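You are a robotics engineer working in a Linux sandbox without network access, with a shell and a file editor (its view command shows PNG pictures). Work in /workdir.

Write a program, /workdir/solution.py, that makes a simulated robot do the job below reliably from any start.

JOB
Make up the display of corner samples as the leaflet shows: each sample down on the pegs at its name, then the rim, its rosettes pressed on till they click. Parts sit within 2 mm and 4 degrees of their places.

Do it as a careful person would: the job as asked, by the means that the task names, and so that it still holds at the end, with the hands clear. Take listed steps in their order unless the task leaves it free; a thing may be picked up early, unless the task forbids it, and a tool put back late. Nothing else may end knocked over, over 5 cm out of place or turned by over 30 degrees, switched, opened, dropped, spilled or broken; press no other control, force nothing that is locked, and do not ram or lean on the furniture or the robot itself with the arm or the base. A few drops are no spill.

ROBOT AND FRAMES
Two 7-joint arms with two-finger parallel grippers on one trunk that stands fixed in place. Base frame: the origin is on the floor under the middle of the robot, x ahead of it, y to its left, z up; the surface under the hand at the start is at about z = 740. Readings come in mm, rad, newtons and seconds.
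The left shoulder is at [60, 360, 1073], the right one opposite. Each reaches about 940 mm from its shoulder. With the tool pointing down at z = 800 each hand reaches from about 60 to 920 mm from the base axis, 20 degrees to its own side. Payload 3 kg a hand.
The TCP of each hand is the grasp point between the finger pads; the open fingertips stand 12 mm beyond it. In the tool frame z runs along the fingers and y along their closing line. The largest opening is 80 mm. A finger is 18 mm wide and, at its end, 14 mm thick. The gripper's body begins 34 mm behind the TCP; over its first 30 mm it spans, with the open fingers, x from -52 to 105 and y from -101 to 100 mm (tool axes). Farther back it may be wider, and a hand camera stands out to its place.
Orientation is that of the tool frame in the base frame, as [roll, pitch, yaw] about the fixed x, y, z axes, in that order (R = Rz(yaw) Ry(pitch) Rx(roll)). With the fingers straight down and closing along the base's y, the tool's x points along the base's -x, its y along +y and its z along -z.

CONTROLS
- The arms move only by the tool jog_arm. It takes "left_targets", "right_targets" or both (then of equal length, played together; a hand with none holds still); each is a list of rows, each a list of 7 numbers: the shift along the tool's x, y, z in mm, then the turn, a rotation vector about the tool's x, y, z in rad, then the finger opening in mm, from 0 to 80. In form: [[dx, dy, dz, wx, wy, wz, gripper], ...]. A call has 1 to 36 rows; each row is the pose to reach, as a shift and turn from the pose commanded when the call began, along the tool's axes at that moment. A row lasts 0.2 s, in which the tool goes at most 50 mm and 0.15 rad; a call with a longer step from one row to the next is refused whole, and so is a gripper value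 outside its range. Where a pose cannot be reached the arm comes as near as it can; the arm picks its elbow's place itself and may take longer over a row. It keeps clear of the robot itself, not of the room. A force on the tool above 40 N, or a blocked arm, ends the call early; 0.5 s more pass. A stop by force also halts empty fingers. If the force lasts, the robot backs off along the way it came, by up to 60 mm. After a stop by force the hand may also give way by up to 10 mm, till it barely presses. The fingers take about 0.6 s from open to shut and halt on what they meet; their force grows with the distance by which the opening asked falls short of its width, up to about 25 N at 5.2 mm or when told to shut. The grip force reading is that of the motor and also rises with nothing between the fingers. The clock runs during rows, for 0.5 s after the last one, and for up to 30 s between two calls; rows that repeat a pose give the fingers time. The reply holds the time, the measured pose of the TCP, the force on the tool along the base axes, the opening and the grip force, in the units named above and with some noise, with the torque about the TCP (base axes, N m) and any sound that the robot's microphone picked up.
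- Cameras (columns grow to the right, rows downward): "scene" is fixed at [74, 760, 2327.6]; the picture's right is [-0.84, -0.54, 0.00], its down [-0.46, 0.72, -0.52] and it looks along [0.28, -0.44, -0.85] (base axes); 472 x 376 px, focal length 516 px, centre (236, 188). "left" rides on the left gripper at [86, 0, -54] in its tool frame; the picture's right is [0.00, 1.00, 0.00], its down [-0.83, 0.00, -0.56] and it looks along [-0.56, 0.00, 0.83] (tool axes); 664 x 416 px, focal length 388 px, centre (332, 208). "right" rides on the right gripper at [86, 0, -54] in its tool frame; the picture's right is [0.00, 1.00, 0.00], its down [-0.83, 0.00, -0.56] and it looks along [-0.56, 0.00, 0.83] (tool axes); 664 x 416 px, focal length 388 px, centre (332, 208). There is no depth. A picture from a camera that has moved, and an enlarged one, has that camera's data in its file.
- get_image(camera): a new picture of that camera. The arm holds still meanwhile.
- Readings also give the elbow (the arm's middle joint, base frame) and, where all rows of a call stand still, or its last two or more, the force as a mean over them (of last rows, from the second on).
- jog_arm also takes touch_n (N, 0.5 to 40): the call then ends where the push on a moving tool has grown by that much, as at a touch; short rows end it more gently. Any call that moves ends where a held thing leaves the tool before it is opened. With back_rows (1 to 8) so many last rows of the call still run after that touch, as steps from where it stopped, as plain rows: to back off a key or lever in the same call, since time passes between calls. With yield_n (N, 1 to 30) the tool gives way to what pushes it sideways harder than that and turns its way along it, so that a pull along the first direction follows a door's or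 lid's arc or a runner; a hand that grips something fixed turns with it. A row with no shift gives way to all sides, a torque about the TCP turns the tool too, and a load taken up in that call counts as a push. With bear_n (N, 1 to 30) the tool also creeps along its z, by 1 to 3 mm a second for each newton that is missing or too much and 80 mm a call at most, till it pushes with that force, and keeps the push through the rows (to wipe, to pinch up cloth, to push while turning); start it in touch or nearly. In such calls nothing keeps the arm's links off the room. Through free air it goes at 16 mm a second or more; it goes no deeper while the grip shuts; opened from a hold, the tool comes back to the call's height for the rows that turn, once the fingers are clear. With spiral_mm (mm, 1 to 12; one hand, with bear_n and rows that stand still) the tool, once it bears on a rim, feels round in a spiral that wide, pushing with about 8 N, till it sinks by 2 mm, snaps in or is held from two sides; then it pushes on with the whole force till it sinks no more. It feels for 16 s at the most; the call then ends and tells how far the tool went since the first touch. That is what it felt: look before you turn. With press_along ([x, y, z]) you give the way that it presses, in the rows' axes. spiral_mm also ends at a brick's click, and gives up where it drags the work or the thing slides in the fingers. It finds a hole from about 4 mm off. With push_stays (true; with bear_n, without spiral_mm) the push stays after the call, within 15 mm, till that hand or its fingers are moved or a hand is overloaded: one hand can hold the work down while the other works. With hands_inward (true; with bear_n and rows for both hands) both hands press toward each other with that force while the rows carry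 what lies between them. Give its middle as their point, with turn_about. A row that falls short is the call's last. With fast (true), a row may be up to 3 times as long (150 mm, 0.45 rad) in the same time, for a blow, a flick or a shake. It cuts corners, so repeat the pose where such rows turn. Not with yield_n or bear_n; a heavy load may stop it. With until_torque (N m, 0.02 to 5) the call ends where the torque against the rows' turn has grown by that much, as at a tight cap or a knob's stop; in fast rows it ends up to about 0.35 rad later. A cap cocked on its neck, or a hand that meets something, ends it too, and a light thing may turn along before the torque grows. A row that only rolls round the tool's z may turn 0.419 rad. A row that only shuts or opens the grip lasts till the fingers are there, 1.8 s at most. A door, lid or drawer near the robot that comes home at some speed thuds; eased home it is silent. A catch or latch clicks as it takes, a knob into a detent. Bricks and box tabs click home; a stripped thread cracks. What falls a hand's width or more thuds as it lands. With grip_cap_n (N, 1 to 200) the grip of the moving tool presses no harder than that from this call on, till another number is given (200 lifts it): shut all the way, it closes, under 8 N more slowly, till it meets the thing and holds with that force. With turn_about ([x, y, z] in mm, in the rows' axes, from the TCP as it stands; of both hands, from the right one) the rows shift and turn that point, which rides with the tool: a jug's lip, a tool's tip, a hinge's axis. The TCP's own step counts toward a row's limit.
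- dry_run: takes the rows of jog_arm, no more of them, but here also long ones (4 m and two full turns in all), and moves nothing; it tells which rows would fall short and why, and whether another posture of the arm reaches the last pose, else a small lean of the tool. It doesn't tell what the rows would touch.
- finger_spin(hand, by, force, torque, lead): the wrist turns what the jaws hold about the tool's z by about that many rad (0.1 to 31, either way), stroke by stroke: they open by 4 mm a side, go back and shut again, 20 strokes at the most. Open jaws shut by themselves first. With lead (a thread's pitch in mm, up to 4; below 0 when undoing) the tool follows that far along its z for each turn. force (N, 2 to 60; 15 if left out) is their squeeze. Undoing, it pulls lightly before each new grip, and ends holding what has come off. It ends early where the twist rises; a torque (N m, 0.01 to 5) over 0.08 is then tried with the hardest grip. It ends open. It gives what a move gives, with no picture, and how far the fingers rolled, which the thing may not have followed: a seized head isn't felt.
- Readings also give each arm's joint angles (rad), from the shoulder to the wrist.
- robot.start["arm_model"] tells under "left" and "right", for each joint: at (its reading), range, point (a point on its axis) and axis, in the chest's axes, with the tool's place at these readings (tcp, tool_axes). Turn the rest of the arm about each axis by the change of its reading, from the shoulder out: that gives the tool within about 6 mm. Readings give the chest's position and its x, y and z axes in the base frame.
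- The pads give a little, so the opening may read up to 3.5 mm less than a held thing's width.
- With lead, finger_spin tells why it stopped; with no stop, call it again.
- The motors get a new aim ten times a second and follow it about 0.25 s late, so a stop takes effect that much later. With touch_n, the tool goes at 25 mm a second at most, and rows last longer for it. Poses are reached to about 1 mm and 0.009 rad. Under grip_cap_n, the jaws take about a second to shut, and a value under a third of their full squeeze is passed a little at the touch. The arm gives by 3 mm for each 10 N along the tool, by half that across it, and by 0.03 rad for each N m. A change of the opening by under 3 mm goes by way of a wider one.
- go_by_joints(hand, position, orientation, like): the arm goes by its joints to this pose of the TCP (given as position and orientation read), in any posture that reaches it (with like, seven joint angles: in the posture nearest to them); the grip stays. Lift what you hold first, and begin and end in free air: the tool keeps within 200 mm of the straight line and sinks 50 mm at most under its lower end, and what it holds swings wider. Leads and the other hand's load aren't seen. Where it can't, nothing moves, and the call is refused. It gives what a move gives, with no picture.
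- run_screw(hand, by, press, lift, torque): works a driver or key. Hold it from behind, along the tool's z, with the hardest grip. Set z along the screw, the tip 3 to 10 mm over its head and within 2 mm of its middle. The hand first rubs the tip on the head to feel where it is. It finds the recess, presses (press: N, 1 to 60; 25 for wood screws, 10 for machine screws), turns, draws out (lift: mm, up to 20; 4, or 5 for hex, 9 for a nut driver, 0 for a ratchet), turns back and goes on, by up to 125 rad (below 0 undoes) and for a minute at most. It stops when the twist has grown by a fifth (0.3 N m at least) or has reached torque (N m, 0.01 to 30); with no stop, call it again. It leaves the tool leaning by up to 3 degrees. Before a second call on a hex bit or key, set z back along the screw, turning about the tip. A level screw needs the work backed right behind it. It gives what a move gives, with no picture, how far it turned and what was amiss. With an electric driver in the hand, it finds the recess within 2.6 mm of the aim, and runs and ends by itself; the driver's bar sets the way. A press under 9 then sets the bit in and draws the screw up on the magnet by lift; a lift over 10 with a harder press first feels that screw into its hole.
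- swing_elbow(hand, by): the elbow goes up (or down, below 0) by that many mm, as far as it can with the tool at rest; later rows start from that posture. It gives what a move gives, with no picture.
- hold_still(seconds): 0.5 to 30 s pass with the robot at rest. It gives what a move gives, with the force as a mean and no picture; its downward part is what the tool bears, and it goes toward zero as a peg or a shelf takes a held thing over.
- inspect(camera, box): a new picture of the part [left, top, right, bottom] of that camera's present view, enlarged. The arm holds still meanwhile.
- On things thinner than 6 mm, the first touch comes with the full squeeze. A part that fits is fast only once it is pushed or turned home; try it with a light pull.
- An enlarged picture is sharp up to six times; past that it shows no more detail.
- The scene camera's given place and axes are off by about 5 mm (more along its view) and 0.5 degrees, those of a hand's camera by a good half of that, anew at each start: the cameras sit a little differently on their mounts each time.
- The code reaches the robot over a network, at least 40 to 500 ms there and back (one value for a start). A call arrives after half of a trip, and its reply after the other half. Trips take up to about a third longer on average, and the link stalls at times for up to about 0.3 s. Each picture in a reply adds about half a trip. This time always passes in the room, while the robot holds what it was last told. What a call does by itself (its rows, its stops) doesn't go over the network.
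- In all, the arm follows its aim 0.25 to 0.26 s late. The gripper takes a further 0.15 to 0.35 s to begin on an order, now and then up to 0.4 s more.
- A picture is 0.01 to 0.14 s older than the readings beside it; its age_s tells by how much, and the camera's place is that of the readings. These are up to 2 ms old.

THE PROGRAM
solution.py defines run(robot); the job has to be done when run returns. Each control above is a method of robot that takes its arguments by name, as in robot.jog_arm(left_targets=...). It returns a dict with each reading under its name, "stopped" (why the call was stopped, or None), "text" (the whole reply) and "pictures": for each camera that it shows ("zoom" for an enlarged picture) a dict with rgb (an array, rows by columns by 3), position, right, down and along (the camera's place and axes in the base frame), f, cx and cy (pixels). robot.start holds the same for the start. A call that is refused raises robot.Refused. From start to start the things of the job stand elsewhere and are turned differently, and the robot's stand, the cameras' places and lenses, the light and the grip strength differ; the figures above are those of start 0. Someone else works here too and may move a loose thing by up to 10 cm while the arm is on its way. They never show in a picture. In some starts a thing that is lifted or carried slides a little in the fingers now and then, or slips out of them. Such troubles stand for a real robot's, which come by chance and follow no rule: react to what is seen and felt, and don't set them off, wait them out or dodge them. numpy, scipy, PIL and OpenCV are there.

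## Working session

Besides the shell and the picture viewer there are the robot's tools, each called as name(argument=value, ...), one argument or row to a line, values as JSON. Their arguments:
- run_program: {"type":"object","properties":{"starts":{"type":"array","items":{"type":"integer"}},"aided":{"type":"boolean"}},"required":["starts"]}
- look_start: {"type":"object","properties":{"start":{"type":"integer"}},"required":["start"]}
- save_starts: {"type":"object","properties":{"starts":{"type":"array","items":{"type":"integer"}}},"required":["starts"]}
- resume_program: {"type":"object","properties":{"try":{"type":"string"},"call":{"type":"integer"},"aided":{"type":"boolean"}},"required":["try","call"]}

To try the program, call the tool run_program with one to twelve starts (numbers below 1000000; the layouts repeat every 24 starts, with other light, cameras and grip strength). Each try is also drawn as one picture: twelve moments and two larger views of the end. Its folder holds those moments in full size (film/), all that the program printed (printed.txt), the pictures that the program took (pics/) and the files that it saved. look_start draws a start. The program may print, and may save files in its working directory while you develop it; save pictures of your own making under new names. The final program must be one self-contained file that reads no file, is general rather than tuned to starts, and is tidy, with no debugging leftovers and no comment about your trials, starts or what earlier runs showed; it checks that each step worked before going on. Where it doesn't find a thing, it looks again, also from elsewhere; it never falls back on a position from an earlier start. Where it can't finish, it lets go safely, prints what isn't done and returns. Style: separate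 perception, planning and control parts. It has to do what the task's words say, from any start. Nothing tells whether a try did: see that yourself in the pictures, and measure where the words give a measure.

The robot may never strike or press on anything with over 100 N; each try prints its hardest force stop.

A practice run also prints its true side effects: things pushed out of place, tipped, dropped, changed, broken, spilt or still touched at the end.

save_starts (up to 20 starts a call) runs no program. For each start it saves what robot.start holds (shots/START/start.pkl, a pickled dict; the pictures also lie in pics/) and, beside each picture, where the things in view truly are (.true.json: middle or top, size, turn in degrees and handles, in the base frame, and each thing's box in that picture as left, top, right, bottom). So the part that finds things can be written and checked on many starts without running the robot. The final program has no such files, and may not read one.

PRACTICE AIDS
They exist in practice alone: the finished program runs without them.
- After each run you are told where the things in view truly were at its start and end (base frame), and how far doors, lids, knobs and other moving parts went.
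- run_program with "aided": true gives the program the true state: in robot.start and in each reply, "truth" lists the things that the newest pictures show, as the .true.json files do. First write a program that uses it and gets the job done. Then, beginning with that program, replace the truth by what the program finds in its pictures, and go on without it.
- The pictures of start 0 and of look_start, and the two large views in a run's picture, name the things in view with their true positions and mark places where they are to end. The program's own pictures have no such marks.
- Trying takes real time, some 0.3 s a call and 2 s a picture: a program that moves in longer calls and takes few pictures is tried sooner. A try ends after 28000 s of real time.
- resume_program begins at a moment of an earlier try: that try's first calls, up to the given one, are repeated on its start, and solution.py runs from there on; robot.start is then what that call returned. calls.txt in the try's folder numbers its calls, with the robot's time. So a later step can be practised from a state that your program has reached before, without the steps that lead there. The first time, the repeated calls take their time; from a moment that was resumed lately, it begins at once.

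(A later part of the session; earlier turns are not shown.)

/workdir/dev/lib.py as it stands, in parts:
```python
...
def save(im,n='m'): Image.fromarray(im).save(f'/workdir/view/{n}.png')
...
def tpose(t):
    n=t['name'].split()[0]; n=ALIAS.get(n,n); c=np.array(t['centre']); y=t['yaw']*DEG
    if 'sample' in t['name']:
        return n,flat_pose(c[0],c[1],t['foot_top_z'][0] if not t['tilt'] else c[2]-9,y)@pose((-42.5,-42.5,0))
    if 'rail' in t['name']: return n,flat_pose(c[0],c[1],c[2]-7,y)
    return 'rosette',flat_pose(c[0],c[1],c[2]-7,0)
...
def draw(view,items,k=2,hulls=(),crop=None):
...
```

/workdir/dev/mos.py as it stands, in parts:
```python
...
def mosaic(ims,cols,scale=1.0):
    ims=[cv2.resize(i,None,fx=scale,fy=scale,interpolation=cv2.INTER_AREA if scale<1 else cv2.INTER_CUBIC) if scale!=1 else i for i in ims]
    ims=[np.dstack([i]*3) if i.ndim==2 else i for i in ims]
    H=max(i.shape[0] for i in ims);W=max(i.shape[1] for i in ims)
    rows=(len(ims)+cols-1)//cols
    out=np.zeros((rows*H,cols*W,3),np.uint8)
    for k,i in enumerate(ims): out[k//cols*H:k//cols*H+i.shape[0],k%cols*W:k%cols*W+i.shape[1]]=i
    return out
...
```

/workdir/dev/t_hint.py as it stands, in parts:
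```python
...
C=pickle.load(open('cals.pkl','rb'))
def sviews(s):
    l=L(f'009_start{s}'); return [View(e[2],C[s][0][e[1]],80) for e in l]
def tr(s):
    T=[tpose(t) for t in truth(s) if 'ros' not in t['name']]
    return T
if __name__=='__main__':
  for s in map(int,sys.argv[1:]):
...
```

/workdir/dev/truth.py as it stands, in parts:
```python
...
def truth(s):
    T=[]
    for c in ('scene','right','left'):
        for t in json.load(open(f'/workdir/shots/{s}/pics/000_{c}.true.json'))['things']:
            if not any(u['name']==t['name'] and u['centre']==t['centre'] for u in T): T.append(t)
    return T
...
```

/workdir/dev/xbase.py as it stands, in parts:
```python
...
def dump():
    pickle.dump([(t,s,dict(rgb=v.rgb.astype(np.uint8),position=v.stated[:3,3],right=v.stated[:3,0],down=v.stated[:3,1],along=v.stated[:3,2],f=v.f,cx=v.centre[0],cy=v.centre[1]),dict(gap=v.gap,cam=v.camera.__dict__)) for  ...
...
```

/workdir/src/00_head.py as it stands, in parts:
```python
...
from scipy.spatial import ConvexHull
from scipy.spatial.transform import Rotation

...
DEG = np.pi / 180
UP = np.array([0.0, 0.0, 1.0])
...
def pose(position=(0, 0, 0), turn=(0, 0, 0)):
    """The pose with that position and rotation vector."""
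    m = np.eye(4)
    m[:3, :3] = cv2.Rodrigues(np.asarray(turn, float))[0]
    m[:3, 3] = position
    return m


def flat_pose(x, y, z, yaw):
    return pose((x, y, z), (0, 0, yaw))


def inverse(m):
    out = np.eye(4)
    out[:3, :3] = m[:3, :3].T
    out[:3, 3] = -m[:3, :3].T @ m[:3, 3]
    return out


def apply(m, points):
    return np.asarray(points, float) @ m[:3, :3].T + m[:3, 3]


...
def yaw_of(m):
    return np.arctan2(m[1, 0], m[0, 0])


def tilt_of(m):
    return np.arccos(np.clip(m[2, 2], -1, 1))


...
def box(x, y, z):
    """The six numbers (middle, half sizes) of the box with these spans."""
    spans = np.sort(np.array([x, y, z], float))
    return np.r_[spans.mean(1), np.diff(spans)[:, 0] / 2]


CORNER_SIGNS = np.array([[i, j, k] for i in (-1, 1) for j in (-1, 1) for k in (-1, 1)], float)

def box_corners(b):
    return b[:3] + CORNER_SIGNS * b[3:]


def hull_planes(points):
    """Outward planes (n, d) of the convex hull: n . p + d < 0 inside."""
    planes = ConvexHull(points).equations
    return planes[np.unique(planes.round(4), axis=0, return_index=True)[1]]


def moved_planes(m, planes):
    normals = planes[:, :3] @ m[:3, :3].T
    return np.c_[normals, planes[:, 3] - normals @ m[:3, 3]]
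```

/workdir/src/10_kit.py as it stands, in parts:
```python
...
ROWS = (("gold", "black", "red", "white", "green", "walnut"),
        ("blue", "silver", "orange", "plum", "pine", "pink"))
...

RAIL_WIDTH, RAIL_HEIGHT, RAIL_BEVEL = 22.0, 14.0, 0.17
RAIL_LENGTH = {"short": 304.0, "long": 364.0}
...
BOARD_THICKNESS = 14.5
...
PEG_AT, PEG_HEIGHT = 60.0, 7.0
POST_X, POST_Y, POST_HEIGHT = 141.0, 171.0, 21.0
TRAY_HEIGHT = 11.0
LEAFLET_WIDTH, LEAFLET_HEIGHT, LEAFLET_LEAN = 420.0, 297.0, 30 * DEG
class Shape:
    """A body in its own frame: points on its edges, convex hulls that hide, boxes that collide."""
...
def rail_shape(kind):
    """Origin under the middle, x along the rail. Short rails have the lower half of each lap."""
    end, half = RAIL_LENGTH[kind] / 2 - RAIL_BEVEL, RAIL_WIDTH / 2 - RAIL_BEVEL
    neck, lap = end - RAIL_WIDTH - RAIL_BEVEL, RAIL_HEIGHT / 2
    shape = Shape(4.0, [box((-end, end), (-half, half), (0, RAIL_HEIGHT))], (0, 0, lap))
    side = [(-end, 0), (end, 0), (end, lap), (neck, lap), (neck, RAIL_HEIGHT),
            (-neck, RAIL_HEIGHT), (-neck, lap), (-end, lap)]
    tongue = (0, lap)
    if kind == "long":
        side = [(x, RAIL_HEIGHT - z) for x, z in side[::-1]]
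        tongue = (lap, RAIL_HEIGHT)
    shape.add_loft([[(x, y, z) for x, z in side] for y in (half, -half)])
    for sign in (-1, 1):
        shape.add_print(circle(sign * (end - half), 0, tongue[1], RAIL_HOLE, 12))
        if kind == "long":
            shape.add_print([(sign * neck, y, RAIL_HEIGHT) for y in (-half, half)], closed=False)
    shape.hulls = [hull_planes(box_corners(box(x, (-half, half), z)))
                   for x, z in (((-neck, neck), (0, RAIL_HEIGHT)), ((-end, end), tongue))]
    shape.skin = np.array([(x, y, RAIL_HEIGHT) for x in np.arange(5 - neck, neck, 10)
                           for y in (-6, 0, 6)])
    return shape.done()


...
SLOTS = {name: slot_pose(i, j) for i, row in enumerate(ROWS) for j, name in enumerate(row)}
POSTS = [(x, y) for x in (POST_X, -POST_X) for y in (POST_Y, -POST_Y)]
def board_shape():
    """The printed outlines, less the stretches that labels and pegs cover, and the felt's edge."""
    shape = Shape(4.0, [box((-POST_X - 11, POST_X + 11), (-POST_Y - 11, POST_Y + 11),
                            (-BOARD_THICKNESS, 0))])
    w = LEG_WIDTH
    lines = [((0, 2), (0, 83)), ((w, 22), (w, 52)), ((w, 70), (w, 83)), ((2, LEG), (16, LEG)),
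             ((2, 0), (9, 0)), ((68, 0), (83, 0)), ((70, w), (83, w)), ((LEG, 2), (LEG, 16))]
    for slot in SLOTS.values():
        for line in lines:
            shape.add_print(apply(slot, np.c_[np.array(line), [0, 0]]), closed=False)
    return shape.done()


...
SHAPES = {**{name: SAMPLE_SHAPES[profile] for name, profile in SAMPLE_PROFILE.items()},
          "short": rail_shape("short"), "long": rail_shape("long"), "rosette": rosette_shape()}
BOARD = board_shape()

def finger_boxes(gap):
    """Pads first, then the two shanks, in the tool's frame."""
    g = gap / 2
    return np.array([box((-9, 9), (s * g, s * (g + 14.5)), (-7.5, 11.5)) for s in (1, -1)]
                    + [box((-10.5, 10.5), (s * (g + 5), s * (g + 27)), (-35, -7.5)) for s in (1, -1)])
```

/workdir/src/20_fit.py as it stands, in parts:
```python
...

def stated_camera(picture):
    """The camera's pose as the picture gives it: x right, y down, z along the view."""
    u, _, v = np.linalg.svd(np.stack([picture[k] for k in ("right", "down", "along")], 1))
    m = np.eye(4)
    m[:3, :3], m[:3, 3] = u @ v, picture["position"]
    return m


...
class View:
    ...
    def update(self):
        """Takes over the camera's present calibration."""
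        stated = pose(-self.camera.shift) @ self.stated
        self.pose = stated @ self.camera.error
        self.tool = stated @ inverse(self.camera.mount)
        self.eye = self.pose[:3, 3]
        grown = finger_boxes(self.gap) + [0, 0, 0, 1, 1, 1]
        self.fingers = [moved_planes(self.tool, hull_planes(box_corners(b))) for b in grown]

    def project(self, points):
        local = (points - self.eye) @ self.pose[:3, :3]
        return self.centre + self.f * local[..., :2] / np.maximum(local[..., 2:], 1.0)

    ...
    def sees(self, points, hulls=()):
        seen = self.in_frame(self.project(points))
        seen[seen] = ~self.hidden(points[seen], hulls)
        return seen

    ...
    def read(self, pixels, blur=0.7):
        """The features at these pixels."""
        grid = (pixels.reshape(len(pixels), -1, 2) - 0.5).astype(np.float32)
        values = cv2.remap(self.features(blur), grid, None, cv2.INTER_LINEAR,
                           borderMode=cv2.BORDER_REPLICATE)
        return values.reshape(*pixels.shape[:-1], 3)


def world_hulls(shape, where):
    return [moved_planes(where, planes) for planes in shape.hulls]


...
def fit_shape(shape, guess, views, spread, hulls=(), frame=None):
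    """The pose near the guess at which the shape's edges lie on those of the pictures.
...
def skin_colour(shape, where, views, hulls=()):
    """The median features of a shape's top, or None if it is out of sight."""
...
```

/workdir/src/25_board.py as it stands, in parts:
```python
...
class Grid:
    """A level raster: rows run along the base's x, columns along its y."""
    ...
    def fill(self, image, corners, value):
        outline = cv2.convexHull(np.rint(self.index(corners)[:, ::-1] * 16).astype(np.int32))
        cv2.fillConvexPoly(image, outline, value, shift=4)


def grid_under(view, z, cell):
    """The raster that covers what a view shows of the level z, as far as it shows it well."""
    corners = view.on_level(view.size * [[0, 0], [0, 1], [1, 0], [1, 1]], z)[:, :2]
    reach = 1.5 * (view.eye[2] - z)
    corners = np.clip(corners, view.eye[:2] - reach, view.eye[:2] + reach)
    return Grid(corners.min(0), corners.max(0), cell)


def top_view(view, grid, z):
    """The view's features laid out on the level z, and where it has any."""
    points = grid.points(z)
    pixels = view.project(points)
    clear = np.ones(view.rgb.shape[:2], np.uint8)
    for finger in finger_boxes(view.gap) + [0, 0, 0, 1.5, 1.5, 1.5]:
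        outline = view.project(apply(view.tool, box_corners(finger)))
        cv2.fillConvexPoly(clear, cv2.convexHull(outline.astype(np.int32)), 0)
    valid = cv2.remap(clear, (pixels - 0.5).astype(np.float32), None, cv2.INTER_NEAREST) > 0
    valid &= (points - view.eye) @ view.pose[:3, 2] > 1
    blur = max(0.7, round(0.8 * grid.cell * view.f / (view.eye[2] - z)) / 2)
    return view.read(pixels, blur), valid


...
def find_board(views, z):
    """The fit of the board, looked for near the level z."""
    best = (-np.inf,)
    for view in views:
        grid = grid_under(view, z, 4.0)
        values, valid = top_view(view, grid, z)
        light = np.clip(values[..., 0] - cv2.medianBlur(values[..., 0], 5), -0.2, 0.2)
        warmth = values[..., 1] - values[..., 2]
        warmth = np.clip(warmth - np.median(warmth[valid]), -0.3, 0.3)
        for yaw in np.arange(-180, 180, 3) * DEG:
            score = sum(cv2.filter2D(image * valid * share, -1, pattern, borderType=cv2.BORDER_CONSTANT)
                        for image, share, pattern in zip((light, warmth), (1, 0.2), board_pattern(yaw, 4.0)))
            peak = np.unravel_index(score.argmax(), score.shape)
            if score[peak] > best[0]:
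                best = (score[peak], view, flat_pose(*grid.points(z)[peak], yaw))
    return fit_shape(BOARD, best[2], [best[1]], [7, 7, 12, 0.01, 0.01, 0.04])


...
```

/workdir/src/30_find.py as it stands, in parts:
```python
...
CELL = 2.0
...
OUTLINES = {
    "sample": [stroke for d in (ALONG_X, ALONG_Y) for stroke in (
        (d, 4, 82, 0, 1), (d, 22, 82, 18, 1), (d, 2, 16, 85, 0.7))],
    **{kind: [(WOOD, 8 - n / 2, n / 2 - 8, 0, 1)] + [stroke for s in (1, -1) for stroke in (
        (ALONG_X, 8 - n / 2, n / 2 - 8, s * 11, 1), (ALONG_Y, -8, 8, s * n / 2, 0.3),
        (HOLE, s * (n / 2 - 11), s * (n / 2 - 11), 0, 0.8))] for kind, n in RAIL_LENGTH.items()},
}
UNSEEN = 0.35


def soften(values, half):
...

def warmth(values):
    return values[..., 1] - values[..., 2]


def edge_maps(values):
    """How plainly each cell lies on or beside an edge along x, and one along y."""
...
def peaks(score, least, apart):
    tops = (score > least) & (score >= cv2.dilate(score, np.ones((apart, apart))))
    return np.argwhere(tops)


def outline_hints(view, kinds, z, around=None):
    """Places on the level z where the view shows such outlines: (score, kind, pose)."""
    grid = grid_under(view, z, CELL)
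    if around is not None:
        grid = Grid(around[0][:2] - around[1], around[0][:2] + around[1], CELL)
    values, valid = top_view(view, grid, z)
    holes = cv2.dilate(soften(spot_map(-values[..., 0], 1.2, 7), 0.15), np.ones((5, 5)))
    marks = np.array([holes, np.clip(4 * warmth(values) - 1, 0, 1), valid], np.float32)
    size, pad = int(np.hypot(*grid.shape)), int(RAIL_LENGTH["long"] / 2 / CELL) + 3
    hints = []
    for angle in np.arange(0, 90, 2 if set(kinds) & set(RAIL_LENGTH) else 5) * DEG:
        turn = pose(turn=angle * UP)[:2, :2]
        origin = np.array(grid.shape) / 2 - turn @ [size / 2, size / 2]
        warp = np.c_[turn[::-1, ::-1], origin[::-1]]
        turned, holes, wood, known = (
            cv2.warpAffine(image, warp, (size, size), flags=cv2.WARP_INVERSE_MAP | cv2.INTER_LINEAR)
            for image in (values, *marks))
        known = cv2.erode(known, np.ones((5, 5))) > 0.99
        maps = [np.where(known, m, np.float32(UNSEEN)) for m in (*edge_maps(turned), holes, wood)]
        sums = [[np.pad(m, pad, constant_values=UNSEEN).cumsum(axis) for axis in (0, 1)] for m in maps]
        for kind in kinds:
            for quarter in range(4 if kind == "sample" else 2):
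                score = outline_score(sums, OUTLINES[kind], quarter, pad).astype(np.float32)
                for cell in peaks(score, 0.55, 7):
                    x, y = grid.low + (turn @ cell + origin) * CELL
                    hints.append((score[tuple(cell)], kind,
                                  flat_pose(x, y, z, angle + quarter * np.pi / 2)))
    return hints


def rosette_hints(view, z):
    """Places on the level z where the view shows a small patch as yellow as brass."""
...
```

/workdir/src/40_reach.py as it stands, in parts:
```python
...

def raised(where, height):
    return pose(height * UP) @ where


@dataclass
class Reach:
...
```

```bash
cd /workdir && python3 - <<'E'
p='src/10_kit.py'; s=open(p).read()
s=s.replace('''RAIL_WIDTH, RAIL_HEIGHT, RAIL_BEVEL''','''# Their colours against the board's felt: brightness, red against green, blue against green.
COLOURS = {"gold": (-0.31, 0.32, -0.98), "black": (-0.93, 0.05, -0.05), "red": (-0.4, 0.9, -0.08),
           "white": (0.32, 0.02, -0.04), "green": (-0.44, -0.4, -0.36), "walnut": (-0.5, 0.23, -0.12),
           "blue": (-0.38, -0.24, 0.46), "silver": (0.13, 0.01, -0.01), "orange": (-0.14, 0.52, -0.49),
           "plum": (-0.26, 0.41, 0.47), "pine": (0.06, 0.19, -0.38), "pink": (0.24, 0.41, 0.11),
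           "short": (-0.15, 0.27, -0.36), "long": (-0.15, 0.27, -0.36), "rosette": (-0.3, 0.25, -0.9)}
KIT = [*ROWS[0], *ROWS[1], *["short"] * 2, *["long"] * 2, *["rosette"] * 4]

RAIL_WIDTH, RAIL_HEIGHT, RAIL_BEVEL''',1)
s=s.replace('''def finger_boxes''','''def kind_of(name):
    return "sample" if name in SLOTS else name


def seats_of(name):
    """The poses in the board's frame at which such a part may end: a list for each place."""
    if name in SLOTS:
        return [[SLOTS[name]]]
    if name == "short":
        return [[flat_pose(0, y, 0, k * np.pi) for k in (0, 1)] for y in (POST_Y, -POST_Y)]
    if name == "long":
        return [[flat_pose(x, 0, 0, k * np.pi) for k in (0.5, -0.5)] for x in (POST_X, -POST_X)]
    return [[flat_pose(x, y, RAIL_HEIGHT, k * 30 * DEG) for k in range(12)] for x, y in POSTS]


def finger_boxes''')
open(p,'w').write(s)
p='src/25_board.py'; s=open(p).read()
s=s.replace('''def top_view(view, grid, z):
    """The view's features laid out on the level z, and where it has any."""''','''def top_view(view, grid, z, covers=()):
    """The view's features laid out on the level z, and where no finger or cover hides it."""''')
s=s.replace('''    for finger in finger_boxes(view.gap) + [0, 0, 0, 1.5, 1.5, 1.5]:
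        outline = view.project(apply(view.tool, box_corners(finger)))
        cv2.fillConvexPoly(clear, cv2.convexHull(outline.astype(np.int32)), 0)
''','''    fingers = [apply(view.tool, box_corners(b, 1.5)) for b in finger_boxes(view.gap)]
    for corners in [*fingers, *covers]:
        cv2.fillConvexPoly(clear, cv2.convexHull(view.project(corners).astype(np.int32)), 0)
''')
s=s.replace("        warmth = values[..., 1] - values[..., 2]\n        warmth = np.clip(warmth - np.median(warmth[valid]), -0.3, 0.3)","        warm = np.clip(warmth(values) - np.median(warmth(values)[valid]), -0.3, 0.3)").replace("zip((light, warmth),","zip((light, warm),")
open(p,'w').write(s)
p='src/00_head.py'; s=open(p).read()
s=s.replace("def box_corners(b):\n    return b[:3] + CORNER_SIGNS * b[3:]","def box_corners(b, margin=0.0):\n    return b[:3] + CORNER_SIGNS * (b[3:] + margin)")
open(p,'w').write(s)
p='src/20_fit.py'; s=open(p).read()
s=s.replace('''        grown = finger_boxes(self.gap) + [0, 0, 0, 1, 1, 1]
        self.fingers = [moved_planes(self.tool, hull_planes(box_corners(b))) for b in grown]''','''        self.fingers = [moved_planes(self.tool, hull_planes(box_corners(b, 1)))
                        for b in finger_boxes(self.gap)]''')
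s=s.replace('''def stated_camera''','''def warmth(values):
    return values[..., 1] - values[..., 2]


def stated_camera''')
open(p,'w').write(s)
p='src/30_find.py'; s=open(p).read()
s=s.replace('''def warmth(values):
    return values[..., 1] - values[..., 2]


''','')
s=s.replace('''def outline_hints(view, kinds, z, around=None):
    """Places on the level z where the view shows such outlines: (score, kind, pose)."""
    grid = grid_under(view, z, CELL)
    if around is not None:
        grid = Grid(around[0][:2] - around[1], around[0][:2] + around[1], CELL)
''','''def outline_hints(view, kinds, z):
    """Places on the level z where the view shows such outlines: (score, kind, pose)."""
    grid = grid_under(view, z, CELL)
''')
s=s.replace("peaks(score, 0.55, 7)","peaks(score, 0.6, 7)")
s+='''def covered_share(shape, where, other_shape, other_where):
    """How much of one shape lies within the other's outline, seen from above."""
    local = apply(inverse(other_where) @ where, shape.skin)[:, None, :2]
    inside = np.abs(local - other_shape.boxes[:, :2]) < other_shape.boxes[:, 3:5]
    return inside.all(2).any(1).mean()


def best_views(shape, where, views):
    """The few views that show the shape largest and most fully."""
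    points = apply(where, shape.skin)
    middle = points.mean(0)
    shares = [view.sees(points).mean() for view in views]
    worth = [share * view.f * (view.eye - middle)[2] / np.sum((view.eye - middle) ** 2)
             for view, share in zip(views, shares)]
    return [views[k] for k in np.argsort(worth)[::-1][:4] if shares[k] > 0.3]


def resting_fit(name, guesses, views, hulls, slack):
    """The fit of a part that lies flat as in one of the guesses or, failing that, leans."""
    shape = SHAPES[name]
    lever = np.abs(shape.points - shape.middle).max(0)
    turn = 0 if name == "rosette" else min(slack / lever[0], 0.15)
    fits = [fit_shape(shape, guess, views, [slack, slack, 0, 0, 0, turn], hulls) for guess in guesses]
    flat = max(fits, key=lambda fit: fit.quality)
    roll, pitch = min(6 / lever[1], 0.25), min(8 / lever[0], 0.25)
    starts = [flat.pose]
    if name in RAIL_LENGTH:
        starts += [raised(flat.pose, 4) @ pose(shape.middle, (angle, 0, 0)) @ pose(-shape.middle)
                   for angle in (-0.45, 0.45)]
    leaning = max((fit_shape(shape, start, views, [4, 4, 5, roll, pitch, turn / 2], hulls,
                             frame=start @ pose(shape.middle)) for start in starts),
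                  key=lambda fit: fit.quality)
    off_level = np.ptp(apply(leaning.pose, shape.skin)[:, 2] - apply(flat.pose, shape.skin)[:, 2]) > 3
    off_level |= abs(leaning.pose[2, 3] - flat.pose[2, 3]) > 4
    return leaning if off_level and leaning.quality > flat.quality + 0.04 else flat


def colour_miss(name, colour):
    """How unlike the part's own colour this one is; glare and shade count for little."""
    own = np.array(COLOURS[name])
    vivid = np.clip(colour[1:] @ own[1:] / (own[1:] @ own[1:] + 0.01), 0.7, 1.3)
    return np.linalg.norm([(colour[0] - own[0]) / 0.3, (vivid - 1) / 0.4,
                           *(colour[1:] - vivid * own[1:]) / 0.1])


'''
open(p,'w').write(s)
p='src/40_reach.py'; s=open(p).read()
r='''def raised(where, height):
    return pose(height * UP) @ where


'''
s=s.replace(r,''); open(p,'w').write(s)
p='src/00_head.py'; s=open(p).read()
s=s.replace("def inverse(m):",r+"def inverse(m):"); open(p,'w').write(s)
E
cat > src/35_scene.py <<'E'
# ======================================================================================
# Perception: the scene
# ======================================================================================

@dataclass(eq=False)
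class Part:
    name: str
    pose: np.ndarray = None      # None while its place is unknown
    place: int = None            # which of its places on the board it sits in

    @property
    def shape(self):
        return SHAPES[self.name]

    @property
    def middle(self):
        return apply(self.pose, self.shape.middle)

    def corners(self, margin=0.0):
        return [apply(self.pose, box_corners(b, margin)) for b in self.shape.boxes]


def strongest_step(points, values, frame, span, width):
    """The straight line, nearly across the frame's x, beyond which the values rise most.

    Gives the rise, and a frame on the line whose x points beyond it.
    """
    best = (0.0, None)
    edges = np.arange(span[0] - width, span[1] + width + 1)
    for angle in np.arange(-8, 8.1, 0.5) * DEG:
        turned = frame @ pose(turn=angle * UP)
        x = (points - turned[:3, 3]) @ turned[:3, 0]
        count, total = (np.r_[0, np.histogram(x, edges, weights=w)[0].cumsum()] for w in (None, values))
        means = (total[width:] - total[:-width]) / (count[width:] - count[:-width] + 30 * width)
        rise = means[width:] - means[:-width]
        if rise.max() > best[0]:
            best = (rise.max(), turned @ pose((span[0] + rise.argmax(), 0, 0)))
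    return best


class Scene:
    """What is known of the table and the things on it."""

    TALL = 1500.0

    def __init__(self, board):
        self.board = board
        self.table = board[2, 3] - BOARD_THICKNESS
        self.parts = [Part(name) for name in KIT]
        self.grid = Grid(board[:2, 3] - (560, 800), board[:2, 3] + (420, 800), 1.0)
        self.floor = np.full(self.grid.shape, np.inf, np.float32)   # lowest height seen, over the table
        self.fixed = np.zeros(self.grid.shape, np.float32)          # leaflet and walls
        self.table_colour = None

    def known(self, without=()):
        return [part for part in self.parts if part.pose is not None and part not in without]

    def missing(self):
        return [part for part in self.parts if part.pose is None]

    def hulls_round(self, name, where, without=()):
        """The hulls of the parts that lie near enough to hide some of this one."""
        own = apply(where, SHAPES[name].skin[::5])
        return [planes for part in self.known(without)
                if cdist(own, apply(part.pose, part.shape.skin[::5])).min() < 50
                for planes in world_hulls(part.shape, part.pose)]

    def levels_at(self, point):
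        """The heights at which something may lie flat there."""
        beyond = (np.abs(apply(inverse(self.board), point)[:2]) - BOARD.boxes[0, 3:5]).max()
        on_board = [self.board[2, 3] + h for h in (0, PEG_HEIGHT, RAIL_HEIGHT, 20)] if beyond < 10 else []
        return on_board + ([self.table, self.table + TRAY_HEIGHT] if beyond > -10 else [])

    # ---- the parts

    def refit(self, part, views, slack=4.0):
        """Measures the part again. Tells whether it still is about where it was."""
        views = best_views(part.shape, part.pose, views)
        if not views:
            return False
        hulls = self.hulls_round(part.name, part.pose, [part])
        levels = sorted(self.levels_at(part.middle), key=lambda z: abs(z - part.pose[2, 3]))[:2]
        guesses = [flat_pose(*part.pose[:2, 3], z, yaw_of(part.pose)) for z in levels]
        fit = resting_fit(part.name, guesses + [part.pose] * int(tilt_of(part.pose) > 0.05),
                          views, hulls, slack)
        colour = skin_colour(part.shape, fit.pose, views, hulls)
        if fit.quality < LEAST_QUALITY or colour is None or colour_miss(part.name, colour) > MOST_MISS:
            return False
        part.pose = fit.pose
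        return True

    def is_taken(self, kind, where):
        """Whether a known part, or the board's own pattern, accounts for that outline."""
        shape = SHAPES["black" if kind == "sample" else kind]
        others = [(part.shape, part.pose, 0.3) for part in self.known()
                  if where[2, 3] < part.pose[2, 3] + 12]
        if kind != "rosette":
            others += [(SHAPES[name], self.board @ seats[0], 0.7)
                       for name in set(KIT) - {"rosette"} for seats in seats_of(name)]
        middle = apply(where, shape.middle)
        return (self.fixed[tuple(self.cells(middle))] > self.table + 5
                or any(covered_share(shape, where, *other[:2]) > other[2] for other in others))

    def sightings(self, kind, hints, views, count):
        """Fits the best hints. Gives, for each thing found, its fit and misfit under each name."""
        names = sorted({part.name for part in self.missing() if kind_of(part.name) == kind})
        first = "black" if "black" in names else names[0]
        shape, tried, found = SHAPES[first], [], []
        for _, where, view in sorted(hints, key=lambda hint: -hint[0]):
            where = raised(where, -10)
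            if any(covered_share(shape, where, shape, other) > 0.75 for other in tried):
                continue
            if len(tried) == count:
                break
            if self.is_taken(kind, where):
                continue
            tried.append(where)
            middle = apply(where, shape.middle)
            ray = (middle - view.eye) / (middle - view.eye)[2]
            guesses = [pose(ray * (z - where[2, 3])) @ where for z in self.levels_at(middle)]
            chosen, hulls = best_views(shape, where, views), self.hulls_round(first, where)
            fit = resting_fit(first, guesses, chosen, hulls, 7.0)
            colour = skin_colour(shape, fit.pose, chosen, hulls)
            if colour is not None:
                fits = {name: fit_shape(SHAPES[name], fit.pose, chosen, [1, 1, 0, 0, 0, 0.01], hulls)
                        for name in names if colour_miss(name, colour) < MOST_MISS}
                found.append({name: (fit, colour_miss(name, colour) - 12 * fit.quality)
                              for name, fit in fits.items() if fit.quality > LEAST_QUALITY})
        return [names for names in found if names]

    def search(self, views):
        """Looks for the missing parts in these views."""
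        z = self.table + 18
        kinds = [kind for kind in (*OUTLINES, "rosette")
                 if any(kind_of(part.name) == kind for part in self.missing())]
        hints = [(*hint, view) for view in views for hint in
                 outline_hints(view, [kind for kind in kinds if kind in OUTLINES], z)
                 + (rosette_hints(view, z) if "rosette" in kinds else [])]
        for kind in kinds:
            wanted = [part for part in self.missing() if kind_of(part.name) == kind]
            own = [(score, where, view) for score, what, where, view in hints if what == kind]
            found = self.sightings(kind, own, views, len(wanted) + 7)
            self.name_sightings(wanted, found)

    def name_sightings(self, wanted, found):
        """Gives each wanted part the sighting that suits it, no two in the same spot."""
        apart = []
        for names in found:
            name = min(names, key=lambda n: names[n][1])
            apart.append((names[name][1], SHAPES[name], names[name][0].pose, names))
        apart.sort(key=lambda entry: entry[0])
        kept = []
        for _, shape, where, names in apart:
            if all(covered_share(shape, where, *other[:2]) < 0.3 for other in kept):
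                kept.append((shape, where, names))
        costs = np.array([[names.get(part.name, (None, 99))[1] for *_, names in kept] for part in wanted])
        for i, j in zip(*linear_sum_assignment(costs)):
            if costs[i, j] < MOST_COST:
                wanted[i].pose = kept[j][2][wanted[i].name][0].pose

    # ---- the table, the leaflet and the walls

    def cells(self, points):
        index = np.rint(self.grid.index(points)).astype(int)
        return np.moveaxis(np.clip(index, 0, np.array(self.grid.shape) - 1), -1, 0)

    def table_samples(self, views):
        """Points on the table's level and what the views show there."""
        points, values = [], []
        for view in views:
            grid = grid_under(view, self.table, 1.7)
            seen, valid = top_view(view, grid, self.table)
            points.append(grid.points(self.table)[valid])
            values.append(seen[valid])
        return np.vstack(points), np.vstack(values)

    def find_surroundings(self, views):
        """The table's colour in front of the board, the leaflet behind it, and walls beside it."""
        points, values = self.table_samples(views)
        x, y, _ = apply(inverse(self.board), points).T
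        self.table_colour = np.median(values[(x < -165) & (x > -260) & (abs(y) < 250)], axis=0)
        values = values - self.table_colour
        cells = self.grid.points(self.table)
        behind = (x > POST_X) & (abs(y) < 2 * POST_Y)
        paper = (values[:, 1:].sum(1) > 0.1) & (warmth(values) < 0.3) & (values[:, 0] > -0.2)
        middle = behind & (abs(y) < POST_Y)
        rise, foot = strongest_step(points[middle], paper[middle] * 1.0, self.board, (165, 380), 10)
        if rise > 0.25:
            depth, along, _ = apply(inverse(foot), points[behind & paper]).T
            along = along[(depth > 2) & (depth < 10)]
            centre = max(range(-120, 120, 2), key=lambda c: (abs(along - c) < LEAFLET_WIDTH / 2).sum())
            self.leaflet = foot @ pose((0, centre, 0))
            depth, along, _ = np.moveaxis(apply(inverse(self.leaflet), cells), -1, 0)
            height = np.minimum(depth / np.tan(LEAFLET_LEAN), LEAFLET_HEIGHT * np.cos(LEAFLET_LEAN))
            self.fixed[:] = np.where((depth > 0) & (abs(along) < LEAFLET_WIDTH / 2 + 4),
                                     self.table + height, 0)
        plain = (np.abs(values[:, 1:]).max(1) < 0.15) & (x < POST_X + 100)
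        self.walls = []
        for side in (1, -1):
            outer = plain & (side * y > 2 * POST_Y)
            rise, foot = strongest_step(points[outer], -warmth(values[outer]),
                                        self.board @ pose(turn=side * np.pi / 2 * UP), (450, 750), 20)
            if rise > 0.02:
                self.walls.append((rise, foot))
                self.fixed[apply(inverse(foot), cells)[..., 0] > 0] = self.TALL
        self.fixed[-1] = self.TALL

    def read_floor(self, views):
        """Notes where the views show bare table, a tray, or something else that may stand tall."""
        covers = [corners for part in self.known() for corners in part.corners(0.5)]
        for view in views:
            values, valid = top_view(view, self.grid, self.table, covers)
            values -= self.table_colour
            valid &= np.linalg.norm(self.grid.points(view.eye[2]) - view.eye, axis=2) < 1.2 * (view.eye[2] - self.table)
            bare = (abs(warmth(values) + 0.04) < 0.2) & (abs(values[..., 1:].sum(2)) < 0.14)
            tall = cv2.morphologyEx((warmth(values) < -0.3).astype(np.uint8), cv2.MORPH_OPEN, np.ones((15, 15)))
            height = np.where(cv2.medianBlur(bare.astype(np.uint8), 3), 0, np.where(tall, 50, TRAY_HEIGHT))
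            self.floor = np.where(valid, np.minimum(self.floor, height), self.floor).astype(np.float32)

    def heights(self, without=()):
        """The height of the topmost thing at each cell of the grid."""
        heights = np.where(np.isfinite(self.floor), self.floor, TRAY_HEIGHT).astype(np.float32)
        heights += self.table
        for part in self.known():
            if part.pose[2, 3] < self.table + 2:
                for corners in part.corners(1.5):
                    self.grid.fill(heights, corners, self.table)
        solids = [apply(self.board, box_corners(b)) for b in BOARD.boxes]
        solids += [corners for part in self.known(without) for corners in part.corners()]
        for corners in sorted(solids, key=lambda corners: corners[:, 2].max()):
            self.grid.fill(heights, corners, corners[:, 2].max())
        return np.maximum(heights, self.fixed)


E
python3 - <<'E'
p='/workdir/src/00_head.py'; s=open(p).read()
s=s.replace("from scipy.spatial.transform","from scipy.spatial.distance import cdist\nfrom scipy.spatial.transform"); open(p,'w').write(s)
p='/workdir/src/30_find.py'; s=open(p).read()
s=s.replace("UNSEEN = 0.35\n","UNSEEN = 0.35\nLEAST_QUALITY, MOST_MISS, MOST_COST = 0.42, 5.0, -3.0     # for a sighting to count\n")
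s=s.replace('''    grid = grid_under(view, z, CELL)
    values, valid = top_view(view, grid, z)
    holes''','''    if not kinds:
        return []
    grid = grid_under(view, z, CELL)
    values, valid = top_view(view, grid, z)
    holes''')
open(p,'w').write(s)
p='/workdir/src/10_kit.py'; s=open(p).read()
s=s.replace("shape = Shape(4.0, [box((-end, end), (-half, half), (0, RAIL_HEIGHT))], (0, 0, lap))","""cuts = np.linspace(-end, end, 7)
    shape = Shape(4.0, [box(x, (-half, half), (0, RAIL_HEIGHT)) for x in zip(cuts, cuts[1:])],
                  (0, 0, lap))""")
s=s.replace('''    shape = Shape(4.0, [box((-POST_X - 11, POST_X + 11), (-POST_Y - 11, POST_Y + 11),
                            (-BOARD_THICKNESS, 0))])
''','''    pins = [(x, y, POST_HEIGHT) for x, y in POSTS]
    pins += [apply(slot, peg) for slot in SLOTS.values()
             for peg in ((PEG_AT, 9, PEG_HEIGHT), (9, PEG_AT, PEG_HEIGHT))]
    slab = box((-POST_X - 11, POST_X + 11), (-POST_Y - 11, POST_Y + 11), (-BOARD_THICKNESS, 0))
    shape = Shape(4.0, [slab] + [box((x - 3, x + 3), (y - 3, y + 3), (0, z)) for x, y, z in pins])
''').replace('"""The printed outlines, less the stretches that labels and pegs cover, and the felt\'s edge."""','"""Its edges are the printed outlines, less the stretches that labels and pegs cover."""')
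open(p,'w').write(s)
E
cat > dev/t_scene.py <<'E'
from t_hint import *
def report(sc,s):
    T=[tpose(t) for t in truth(s)]; o=[]
    for p in sc.parts:
        if p.pose is None: o.append(f'{p.name}:MISSING'); continue
        c=[u for n,u in T if n==p.name]
        if p.name=='rosette': o.append('ros%s%s'%(np.rint(p.pose[:3,3]).astype(int),'t%d'%(tilt_of(p.pose)/DEG) if tilt_of(p.pose)>.01 else '')); continue
        if not c: continue
        d=min((p.middle-apply(u,p.shape.middle) for u in c),key=np.linalg.norm)
        if np.linalg.norm(d)>1.5 or tilt_of(p.pose)>.01: o.append(f'{p.name}{d} t{tilt_of(p.pose)/DEG:.0f}')
    return ' '.join(o)
def hmap(sc):
    h=np.clip((sc.heights()-sc.table)*5,0,255).astype(np.uint8); im=cv2.applyColorMap(h,cv2.COLORMAP_TURBO)[...,::-1].copy(); im[~np.isfinite(sc.floor)]//=2
    return im[::-1,::-1]
if __name__=='__main__':
  for s in map(int,sys.argv[1:]):
    V=sviews(s); W=[V[i] for i in (0,4,5,6,7,11,12,13)]; t0=time.time()
    sc=Scene(C[s][1]); sc.find_surroundings(W); t1=time.time(); sc.search(W); t2=time.time(); sc.read_floor(W)
    print(s,round(t1-t0),round(t2-t1),round(time.time()-t2),'leaf',(inverse(sc.board)@sc.leaflet)[:2,3],round(yaw_of(sc.leaflet)/DEG,1),'wall',[(round(r,3),round((w[1,3]-sc.board[1,3])),round(yaw_of(w)/DEG,1)) for r,w in sc.walls],report(sc,s),flush=True)
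    pickle.dump(sc,open(f'/tmp/sc{s}.pkl','wb'))
E
cd dev; export OMP_NUM_THREADS=1 OPENBLAS_NUM_THREADS=1; (python3 t_scene.py 0 2 4 5 6 7 > /tmp/a.txt 2>&1 &  python3 t_scene.py 16 18 19 20 21 22 > /tmp/b.txt 2>&1; wait); cat /tmp/a.txt /tmp/b.txt | sed 's/np.float64//g'
```

```text
0 1 39 2 leaf [205.71  16.83] -2.0 wall [((0.034), 721, (98.0)), ((0.09), -600, (-90.0))] gold[-1.67 -0.29  1.75] t2 red[-0.56  0.88 -0.5 ] t8 walnut[ 1.59 -0.64 -3.22] t3 pink[ -0.73   1.15 -11.22] t0 ros[861 192 740]t14 ros[ 921 -331  739]t13 ros[805 267 750]t15 ros[ 870 -371  745]t4
2 1 40 2 leaf [208.   2.] -0.2 wall [((0.053), 720, (97.8)), ((0.059), -600, (-89.7))] red[ 1.11 -0.02 -3.33] t7 white[-2.99 -0.25  4.2 ] t3 walnut[ 6.87  7.76 -9.87] t7 plum[ 1.16 -0.06 -1.5 ] t5 pink[0.62 0.42 2.46] t3 short[  42.08 -914.75  -11.1 ] t0 long[-1.17 -0.69 -0.89] t6 long[-177.07  381.95  -11.1 ] t0 ros[ 893 -278  738]t18 ros[808 372 752]t17 ros[886 272 739]t14 ros[ 840 -204  751]t17
4 1 45 2 leaf [206.28  21.02] 2.5 wall [((0.035), 725, (98.0)), ((0.09), -600, (-90.0))] gold[-1.65 -0.33 -0.51] t4 white[-1.23  0.11  1.55] t3 walnut[ 0.37  0.52 -1.43] t3 blue[-0.07  1.03  2.68] t2 short[-0.08  0.72 -0.49] t5 short[  64.32 -878.33  -11.07] t0 long[-166.24  375.29  -11.07] t0 ros[ 817 -353  751]t14 ros[ 814 -277  751]t14 ros[813 218 752]t15 ros[815 311 750]t12
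5 1 35 1 leaf [203.14   6.46] -1.1 wall [((0.032), 724, (97.9)), ((0.1), -599, (-90.1))] red[ 1.42  0.12 -4.34] t4 white[-4.46 -0.63  4.59] t1 walnut[-0.16 -0.32 -1.86] t5 plum[ 0.53 -0.16 -2.07] t3 pink[-0.21  0.07  1.73] t2 short[ 0.84 -0.1  -0.13] t4 long[-0.92  0.   -1.31] t17 long[-166.38  375.39  -11.86] t0 ros[ 903 -498  738]t10 ros[ 815 -369  749]t13 ros[817 128 751]t14 ros[818 222 751]t13
6 0 33 1 leaf [207.56  32.91] 3.0 wall [((0.036), 460, (86.0)), ((0.079), -599, (-90.0))] red[ 0.72 -0.2  -3.63] t4 pink[  0.2    2.1  -11.48] t0 short[ 110.95 -895.83  -11.48] t0 long[-156.66  402.17  -11.48] t0 ros[814 261 749]t15 ros[813 167 751]t16 ros[ 875 -348  740]t10 ros[ 916 -407  738]t13
7 0 29 1 leaf [212.35  27.57] 1.4 wall [((0.055), 491, (81.9)), ((0.056), -600, (-89.6))] red[ 1.37  0.22 -3.12] t5 walnut[ 1.55  0.52 -3.02] t6 blue[ -0.29  -3.87 -11.02] t0 short[  -8.49 -830.54   -0.02] t0 long[1.76 0.25 0.32] t14 long[-174.24  391.11  -11.02] t0 ros[822  87 751]t16 ros[820 182 750]t14 ros[ 918 -410  740] ros[ 884 -490  739]t13
16 1 38 2 leaf [207.   0.] -0.1 wall [((0.031), 733, (97.9)), ((0.105), -600, (-90.1))] red[ 0.58  0.54 -1.26] t6 white[-1.91 -0.07  3.58] t2 walnut[ 0.11  0.53 -1.21] t6 blue[-0.71  0.99  3.32] t1 plum[ 0.51  0.33 -1.79] t3 pink[-0.04  0.43  2.42] t3 long[-0.56  0.57 -1.96] t32 long[-166.43  375.93  -11.43] t0 ros[813 211 752]t15 ros[ 906 -363  739]t13 ros[898 128 740]t14 ros[ 889 -476  738]t13
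18 1 41 2 leaf [207.   0.] 0.0 wall [((0.037), 723, (98.0)), ((0.096), -600, (-90.0))] red[ 0.91 -0.26 -3.22] t5 white[-0.49  1.29  3.21] t4 pink[-0.18  0.44  2.49] t2 short[ 121.82 -822.24   -1.04] t3 long[-166.21  375.46  -11.56] t0 ros[821 146 751]t14 ros[814 239 750]t14 ros[ 915 -363  740]t12 ros[ 895 -445  738]t11
19 1 41 2 leaf [207.   0.] -0.0 wall [((0.034), 716, (98.0)), ((0.1), -600, (-90.0))] red[ 0.49 -0.28 -1.72] t6 white[-255.55  576.04   -1.87] t2 green[-0.79  0.36  4.4 ] t9 walnut[-0.14 -0.11 -0.6 ] t6 blue[-1.19  1.3   3.13] t2 silver[ 254.72 -575.71   -0.29] t0 short[0.01 0.34 0.47] t4 long[-0.08  0.58 -0.63] t8 ros[ 832 -152  740]t18 ros[813 361 751]t15 ros[862 277 738]t14 ros[ 841 -309  751]t12
20 1 36 1 leaf [207.   4.] -0.0 wall [((0.032), 618, (90.0)), ((0.077), -599, (-90.0))] red[ 0.41  0.21 -0.86] t6 walnut[ 0.87 -0.11 -2.76] t4 plum[  4.88  -0.27 -10.11] t10 pink[-0.47  0.78  2.8 ] t2 short[-0.85 -0.22  0.24] t32 long[-168.4   385.45  -11.56] t0 ros[815 311 750] ros[903 228 739]t10 ros[ 884 -282  739] ros[ 882 -356  739]t16
21 0 35 1 leaf [207.   2.] -0.0 wall [((0.034), 728, (98.0)), ((0.094), -600, (-90.0))] red[ 2.05 -1.15 -3.39] t3 white[ 2.22  2.21 -0.01] t0 walnut[ 0.19 -0.51  0.43] t6 plum[  7.91  -1.88 -11.01] t0 short[ 1.15  0.02 -0.52] t13 long[-3.1  -0.12 -0.01] t5 long[-0.45 -0.09 -0.22] t9 ros[899 243 741]t12 ros[ 880 -249  751]t15 ros[859 316 751] ros[ 934 -393  740]t12
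22 0 31 1 leaf [218.9   11.91] 0.4 wall [((0.036), 619, (89.9)), ((0.084), -601, (-90.1))] red[ 0.15 -0.53 -2.15] t7 walnut[ 0.03 -0.37  1.71] t3 blue[-1.28  0.07  3.88] t2 plum[ 1.38 -0.39 -3.  ] t2 pink[-0.37 -0.36  3.13] t2 short[ -96.44 -785.7    -0.7 ] t4 long[-13.25 399.82 -10.99] t0 ros[809 379 751]t15 ros[892 291 738]t14 ros[ 888 -223  740]t15 ros[ 868 -360  743]t14
```

```bash
cd /workdir/dev; export OMP_NUM_THREADS=1; cat > t_q.py <<'E'
from t_hint import *
for s in (0,2,19):
    V=sviews(s); W=[V[i] for i in (0,4,5,6,7,11,12,13)]; T=tr(s); items=[]; o=[]
    if s==0: T+=[('rosette',flat_pose(806,267,751,0)),('rosette',flat_pose(863,192,740,0)),('rosette',flat_pose(921,-331,740,0))]
    for n,w in T:
        sh=SHAPES[n]; vs=best_views(sh,w,W)
        hulls=[p for m,u in T if u is not w and np.linalg.norm(u[:3,3]-w[:3,3])<100 for p in world_hulls(SHAPES[m],u)]
        t=0 if n=='rosette' else .03
        f=fit_shape(sh,w,vs,[3,3,0,0,0,t],hulls); f0=fit_shape(sh,w,vs,[3,3,0,0,0,t]); g=fit_shape(sh,raised(w,-11 if w[2,3]>745 else 11),vs,[8,8,0,0,0,t],hulls); h=fit_shape(sh,f.pose,vs,[4,4,5,.15,.15,t],hulls,frame=f.pose@pose(sh.middle))
        one=[fit_shape(sh,f.pose,[v],[1.5,1.5,0,0,0,t/3],hulls).quality for v in vs]
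        o.append(f'{n[:4]} {f.quality:.2f}/{f0.quality:.2f} wrong {g.quality:.2f} lean {h.quality:.2f} one {np.mean(one):.2f} {skin_colour(sh,f.pose,vs,hulls)}'); items.append((sh,f.pose))
    print(s); print('\n'.join(' | '.join(o[i:i+2]) for i in range(0,len(o),2)))
    if s==0: save(mosaic([draw(V[12],items,4)[50:1250,1250:2150],draw(V[13],items,4)[500:1664,900:1800]],2,.8))
E
python3 t_q.py
```

```text
0
gold 0.64/0.64 wrong 0.54 lean 0.65 one 0.66 [-0.28  0.26 -0.91] | blac 0.80/0.80 wrong 0.43 lean 0.80 one 0.80 [-0.85  0.05 -0.04]
red 0.68/0.68 wrong 0.52 lean 0.73 one 0.69 [-0.41  0.95 -0.08] | whit 0.67/0.67 wrong 0.42 lean 0.68 one 0.67 [ 0.35  0.02 -0.04]
gree 0.68/0.68 wrong 0.45 lean 0.68 one 0.70 [-0.48 -0.45 -0.38] | waln 0.73/0.73 wrong 0.53 lean 0.75 one 0.74 [-0.5   0.22 -0.13]
blue 0.72/0.72 wrong 0.53 lean 0.73 one 0.73 [-0.36 -0.25  0.47] | silv 0.60/0.60 wrong 0.41 lean 0.61 one 0.62 [ 0.16 -0.01 -0.01]
oran 0.70/0.70 wrong 0.43 lean 0.71 one 0.70 [-0.3   0.59 -0.78] | plum 0.74/0.74 wrong 0.48 lean 0.75 one 0.77 [-0.3   0.41  0.47]
pine 0.66/0.66 wrong 0.35 lean 0.67 one 0.66 [ 0.12  0.18 -0.36] | pink 0.75/0.75 wrong 0.51 lean 0.75 one 0.75 [0.24 0.4  0.11]
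shor 0.78/0.78 wrong 0.44 lean 0.79 one 0.80 [-0.1   0.27 -0.35] | long 0.71/0.71 wrong 0.42 lean 0.72 one 0.72 [-0.23  0.27 -0.41]
shor 0.66/0.66 wrong 0.44 lean 0.72 one 0.73 [-0.06  0.25 -0.36] | long 0.74/0.74 wrong 0.43 lean 0.81 one 0.74 [-0.32  0.27 -0.41]
rose 0.68/0.68 wrong 0.62 lean 0.73 one 0.68 [-0.53  0.21 -0.8 ] | rose 0.62/0.62 wrong 0.33 lean 0.73 one 0.65 [-0.51  0.18 -0.7 ]
rose 0.60/0.60 wrong 0.33 lean 0.70 one 0.61 [-0.82  0.13 -0.74]
2
gold 0.64/0.64 wrong 0.49 lean 0.65 one 0.71 [-0.34  0.23 -0.84] | blac 0.66/0.64 wrong 0.36 lean 0.68 one 0.70 [-0.89  0.05 -0.02]
red 0.60/0.60 wrong 0.43 lean 0.70 one 0.71 [-0.44  0.92 -0.07] | whit 0.55/0.54 wrong 0.37 lean 0.56 one 0.57 [ 0.27  0.   -0.03]
gree 0.63/0.63 wrong 0.34 lean 0.66 one 0.68 [-0.41 -0.48 -0.4 ] | waln 0.63/0.59 wrong 0.47 lean 0.64 one 0.69 [-0.53  0.22 -0.11]
blue 0.60/0.60 wrong 0.37 lean 0.61 one 0.62 [-0.36 -0.28  0.47] | silv 0.57/0.57 wrong 0.44 lean 0.58 one 0.63 [ 0.09 -0.02 -0.01]
oran 0.60/0.60 wrong 0.35 lean 0.68 one 0.68 [-0.26  0.48 -0.72] | plum 0.67/0.67 wrong 0.50 lean 0.69 one 0.73 [-0.32  0.41  0.48]
pine 0.61/0.61 wrong 0.32 lean 0.62 one 0.65 [ 0.07  0.14 -0.35] | pink 0.62/0.62 wrong 0.47 lean 0.64 one 0.63 [0.18 0.24 0.09]
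shor 0.55/0.55 wrong 0.55 lean 0.64 one 0.60 [-0.19  0.25 -0.38] | long 0.65/0.65 wrong 0.46 lean 0.66 one 0.66 [-0.2   0.26 -0.41]
shor 0.81/0.81 wrong 0.55 lean 0.84 one 0.83 [-0.12  0.22 -0.36] | long 0.78/0.78 wrong 0.42 lean 0.82 one 0.79 [-0.32  0.28 -0.44]
19
gold 0.66/0.66 wrong 0.51 lean 0.68 one 0.68 [-0.09  0.27 -0.94] | blac 0.75/0.74 wrong 0.39 lean 0.76 one 0.76 [-0.89  0.05 -0.05]
red 0.67/0.67 wrong 0.53 lean 0.70 one 0.69 [-0.35  0.96 -0.09] | whit 0.68/0.67 wrong 0.42 lean 0.69 one 0.69 [ 0.43  0.02 -0.04]
gree 0.43/0.43 wrong 0.35 lean 0.75 one 0.52 [-0.39 -0.51 -0.41] | waln 0.68/0.65 wrong 0.57 lean 0.72 one 0.72 [-0.38  0.23 -0.14]
blue 0.72/0.72 wrong 0.44 lean 0.72 one 0.72 [-0.32 -0.28  0.49] | silv 0.64/0.64 wrong 0.42 lean 0.64 one 0.65 [ 0.32 -0.   -0.02]
oran 0.71/0.71 wrong 0.36 lean 0.74 one 0.75 [-0.2   0.61 -0.83] | plum 0.73/0.73 wrong 0.54 lean 0.76 one 0.75 [-0.25  0.42  0.47]
pine 0.69/0.68 wrong 0.34 lean 0.70 one 0.71 [ 0.17  0.18 -0.38] | pink 0.77/0.77 wrong 0.57 lean 0.78 one 0.78 [0.34 0.4  0.11]
shor 0.66/0.66 wrong 0.46 lean 0.70 one 0.71 [-0.1   0.29 -0.37] | long 0.69/0.69 wrong 0.46 lean 0.70 one 0.71 [-0.19  0.27 -0.42]
shor 0.82/0.82 wrong 0.72 lean 0.89 one 0.82 [-0.04  0.26 -0.37] | long 0.60/0.60 wrong 0.43 lean 0.75 one 0.67 [-0.38  0.27 -0.45]
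```

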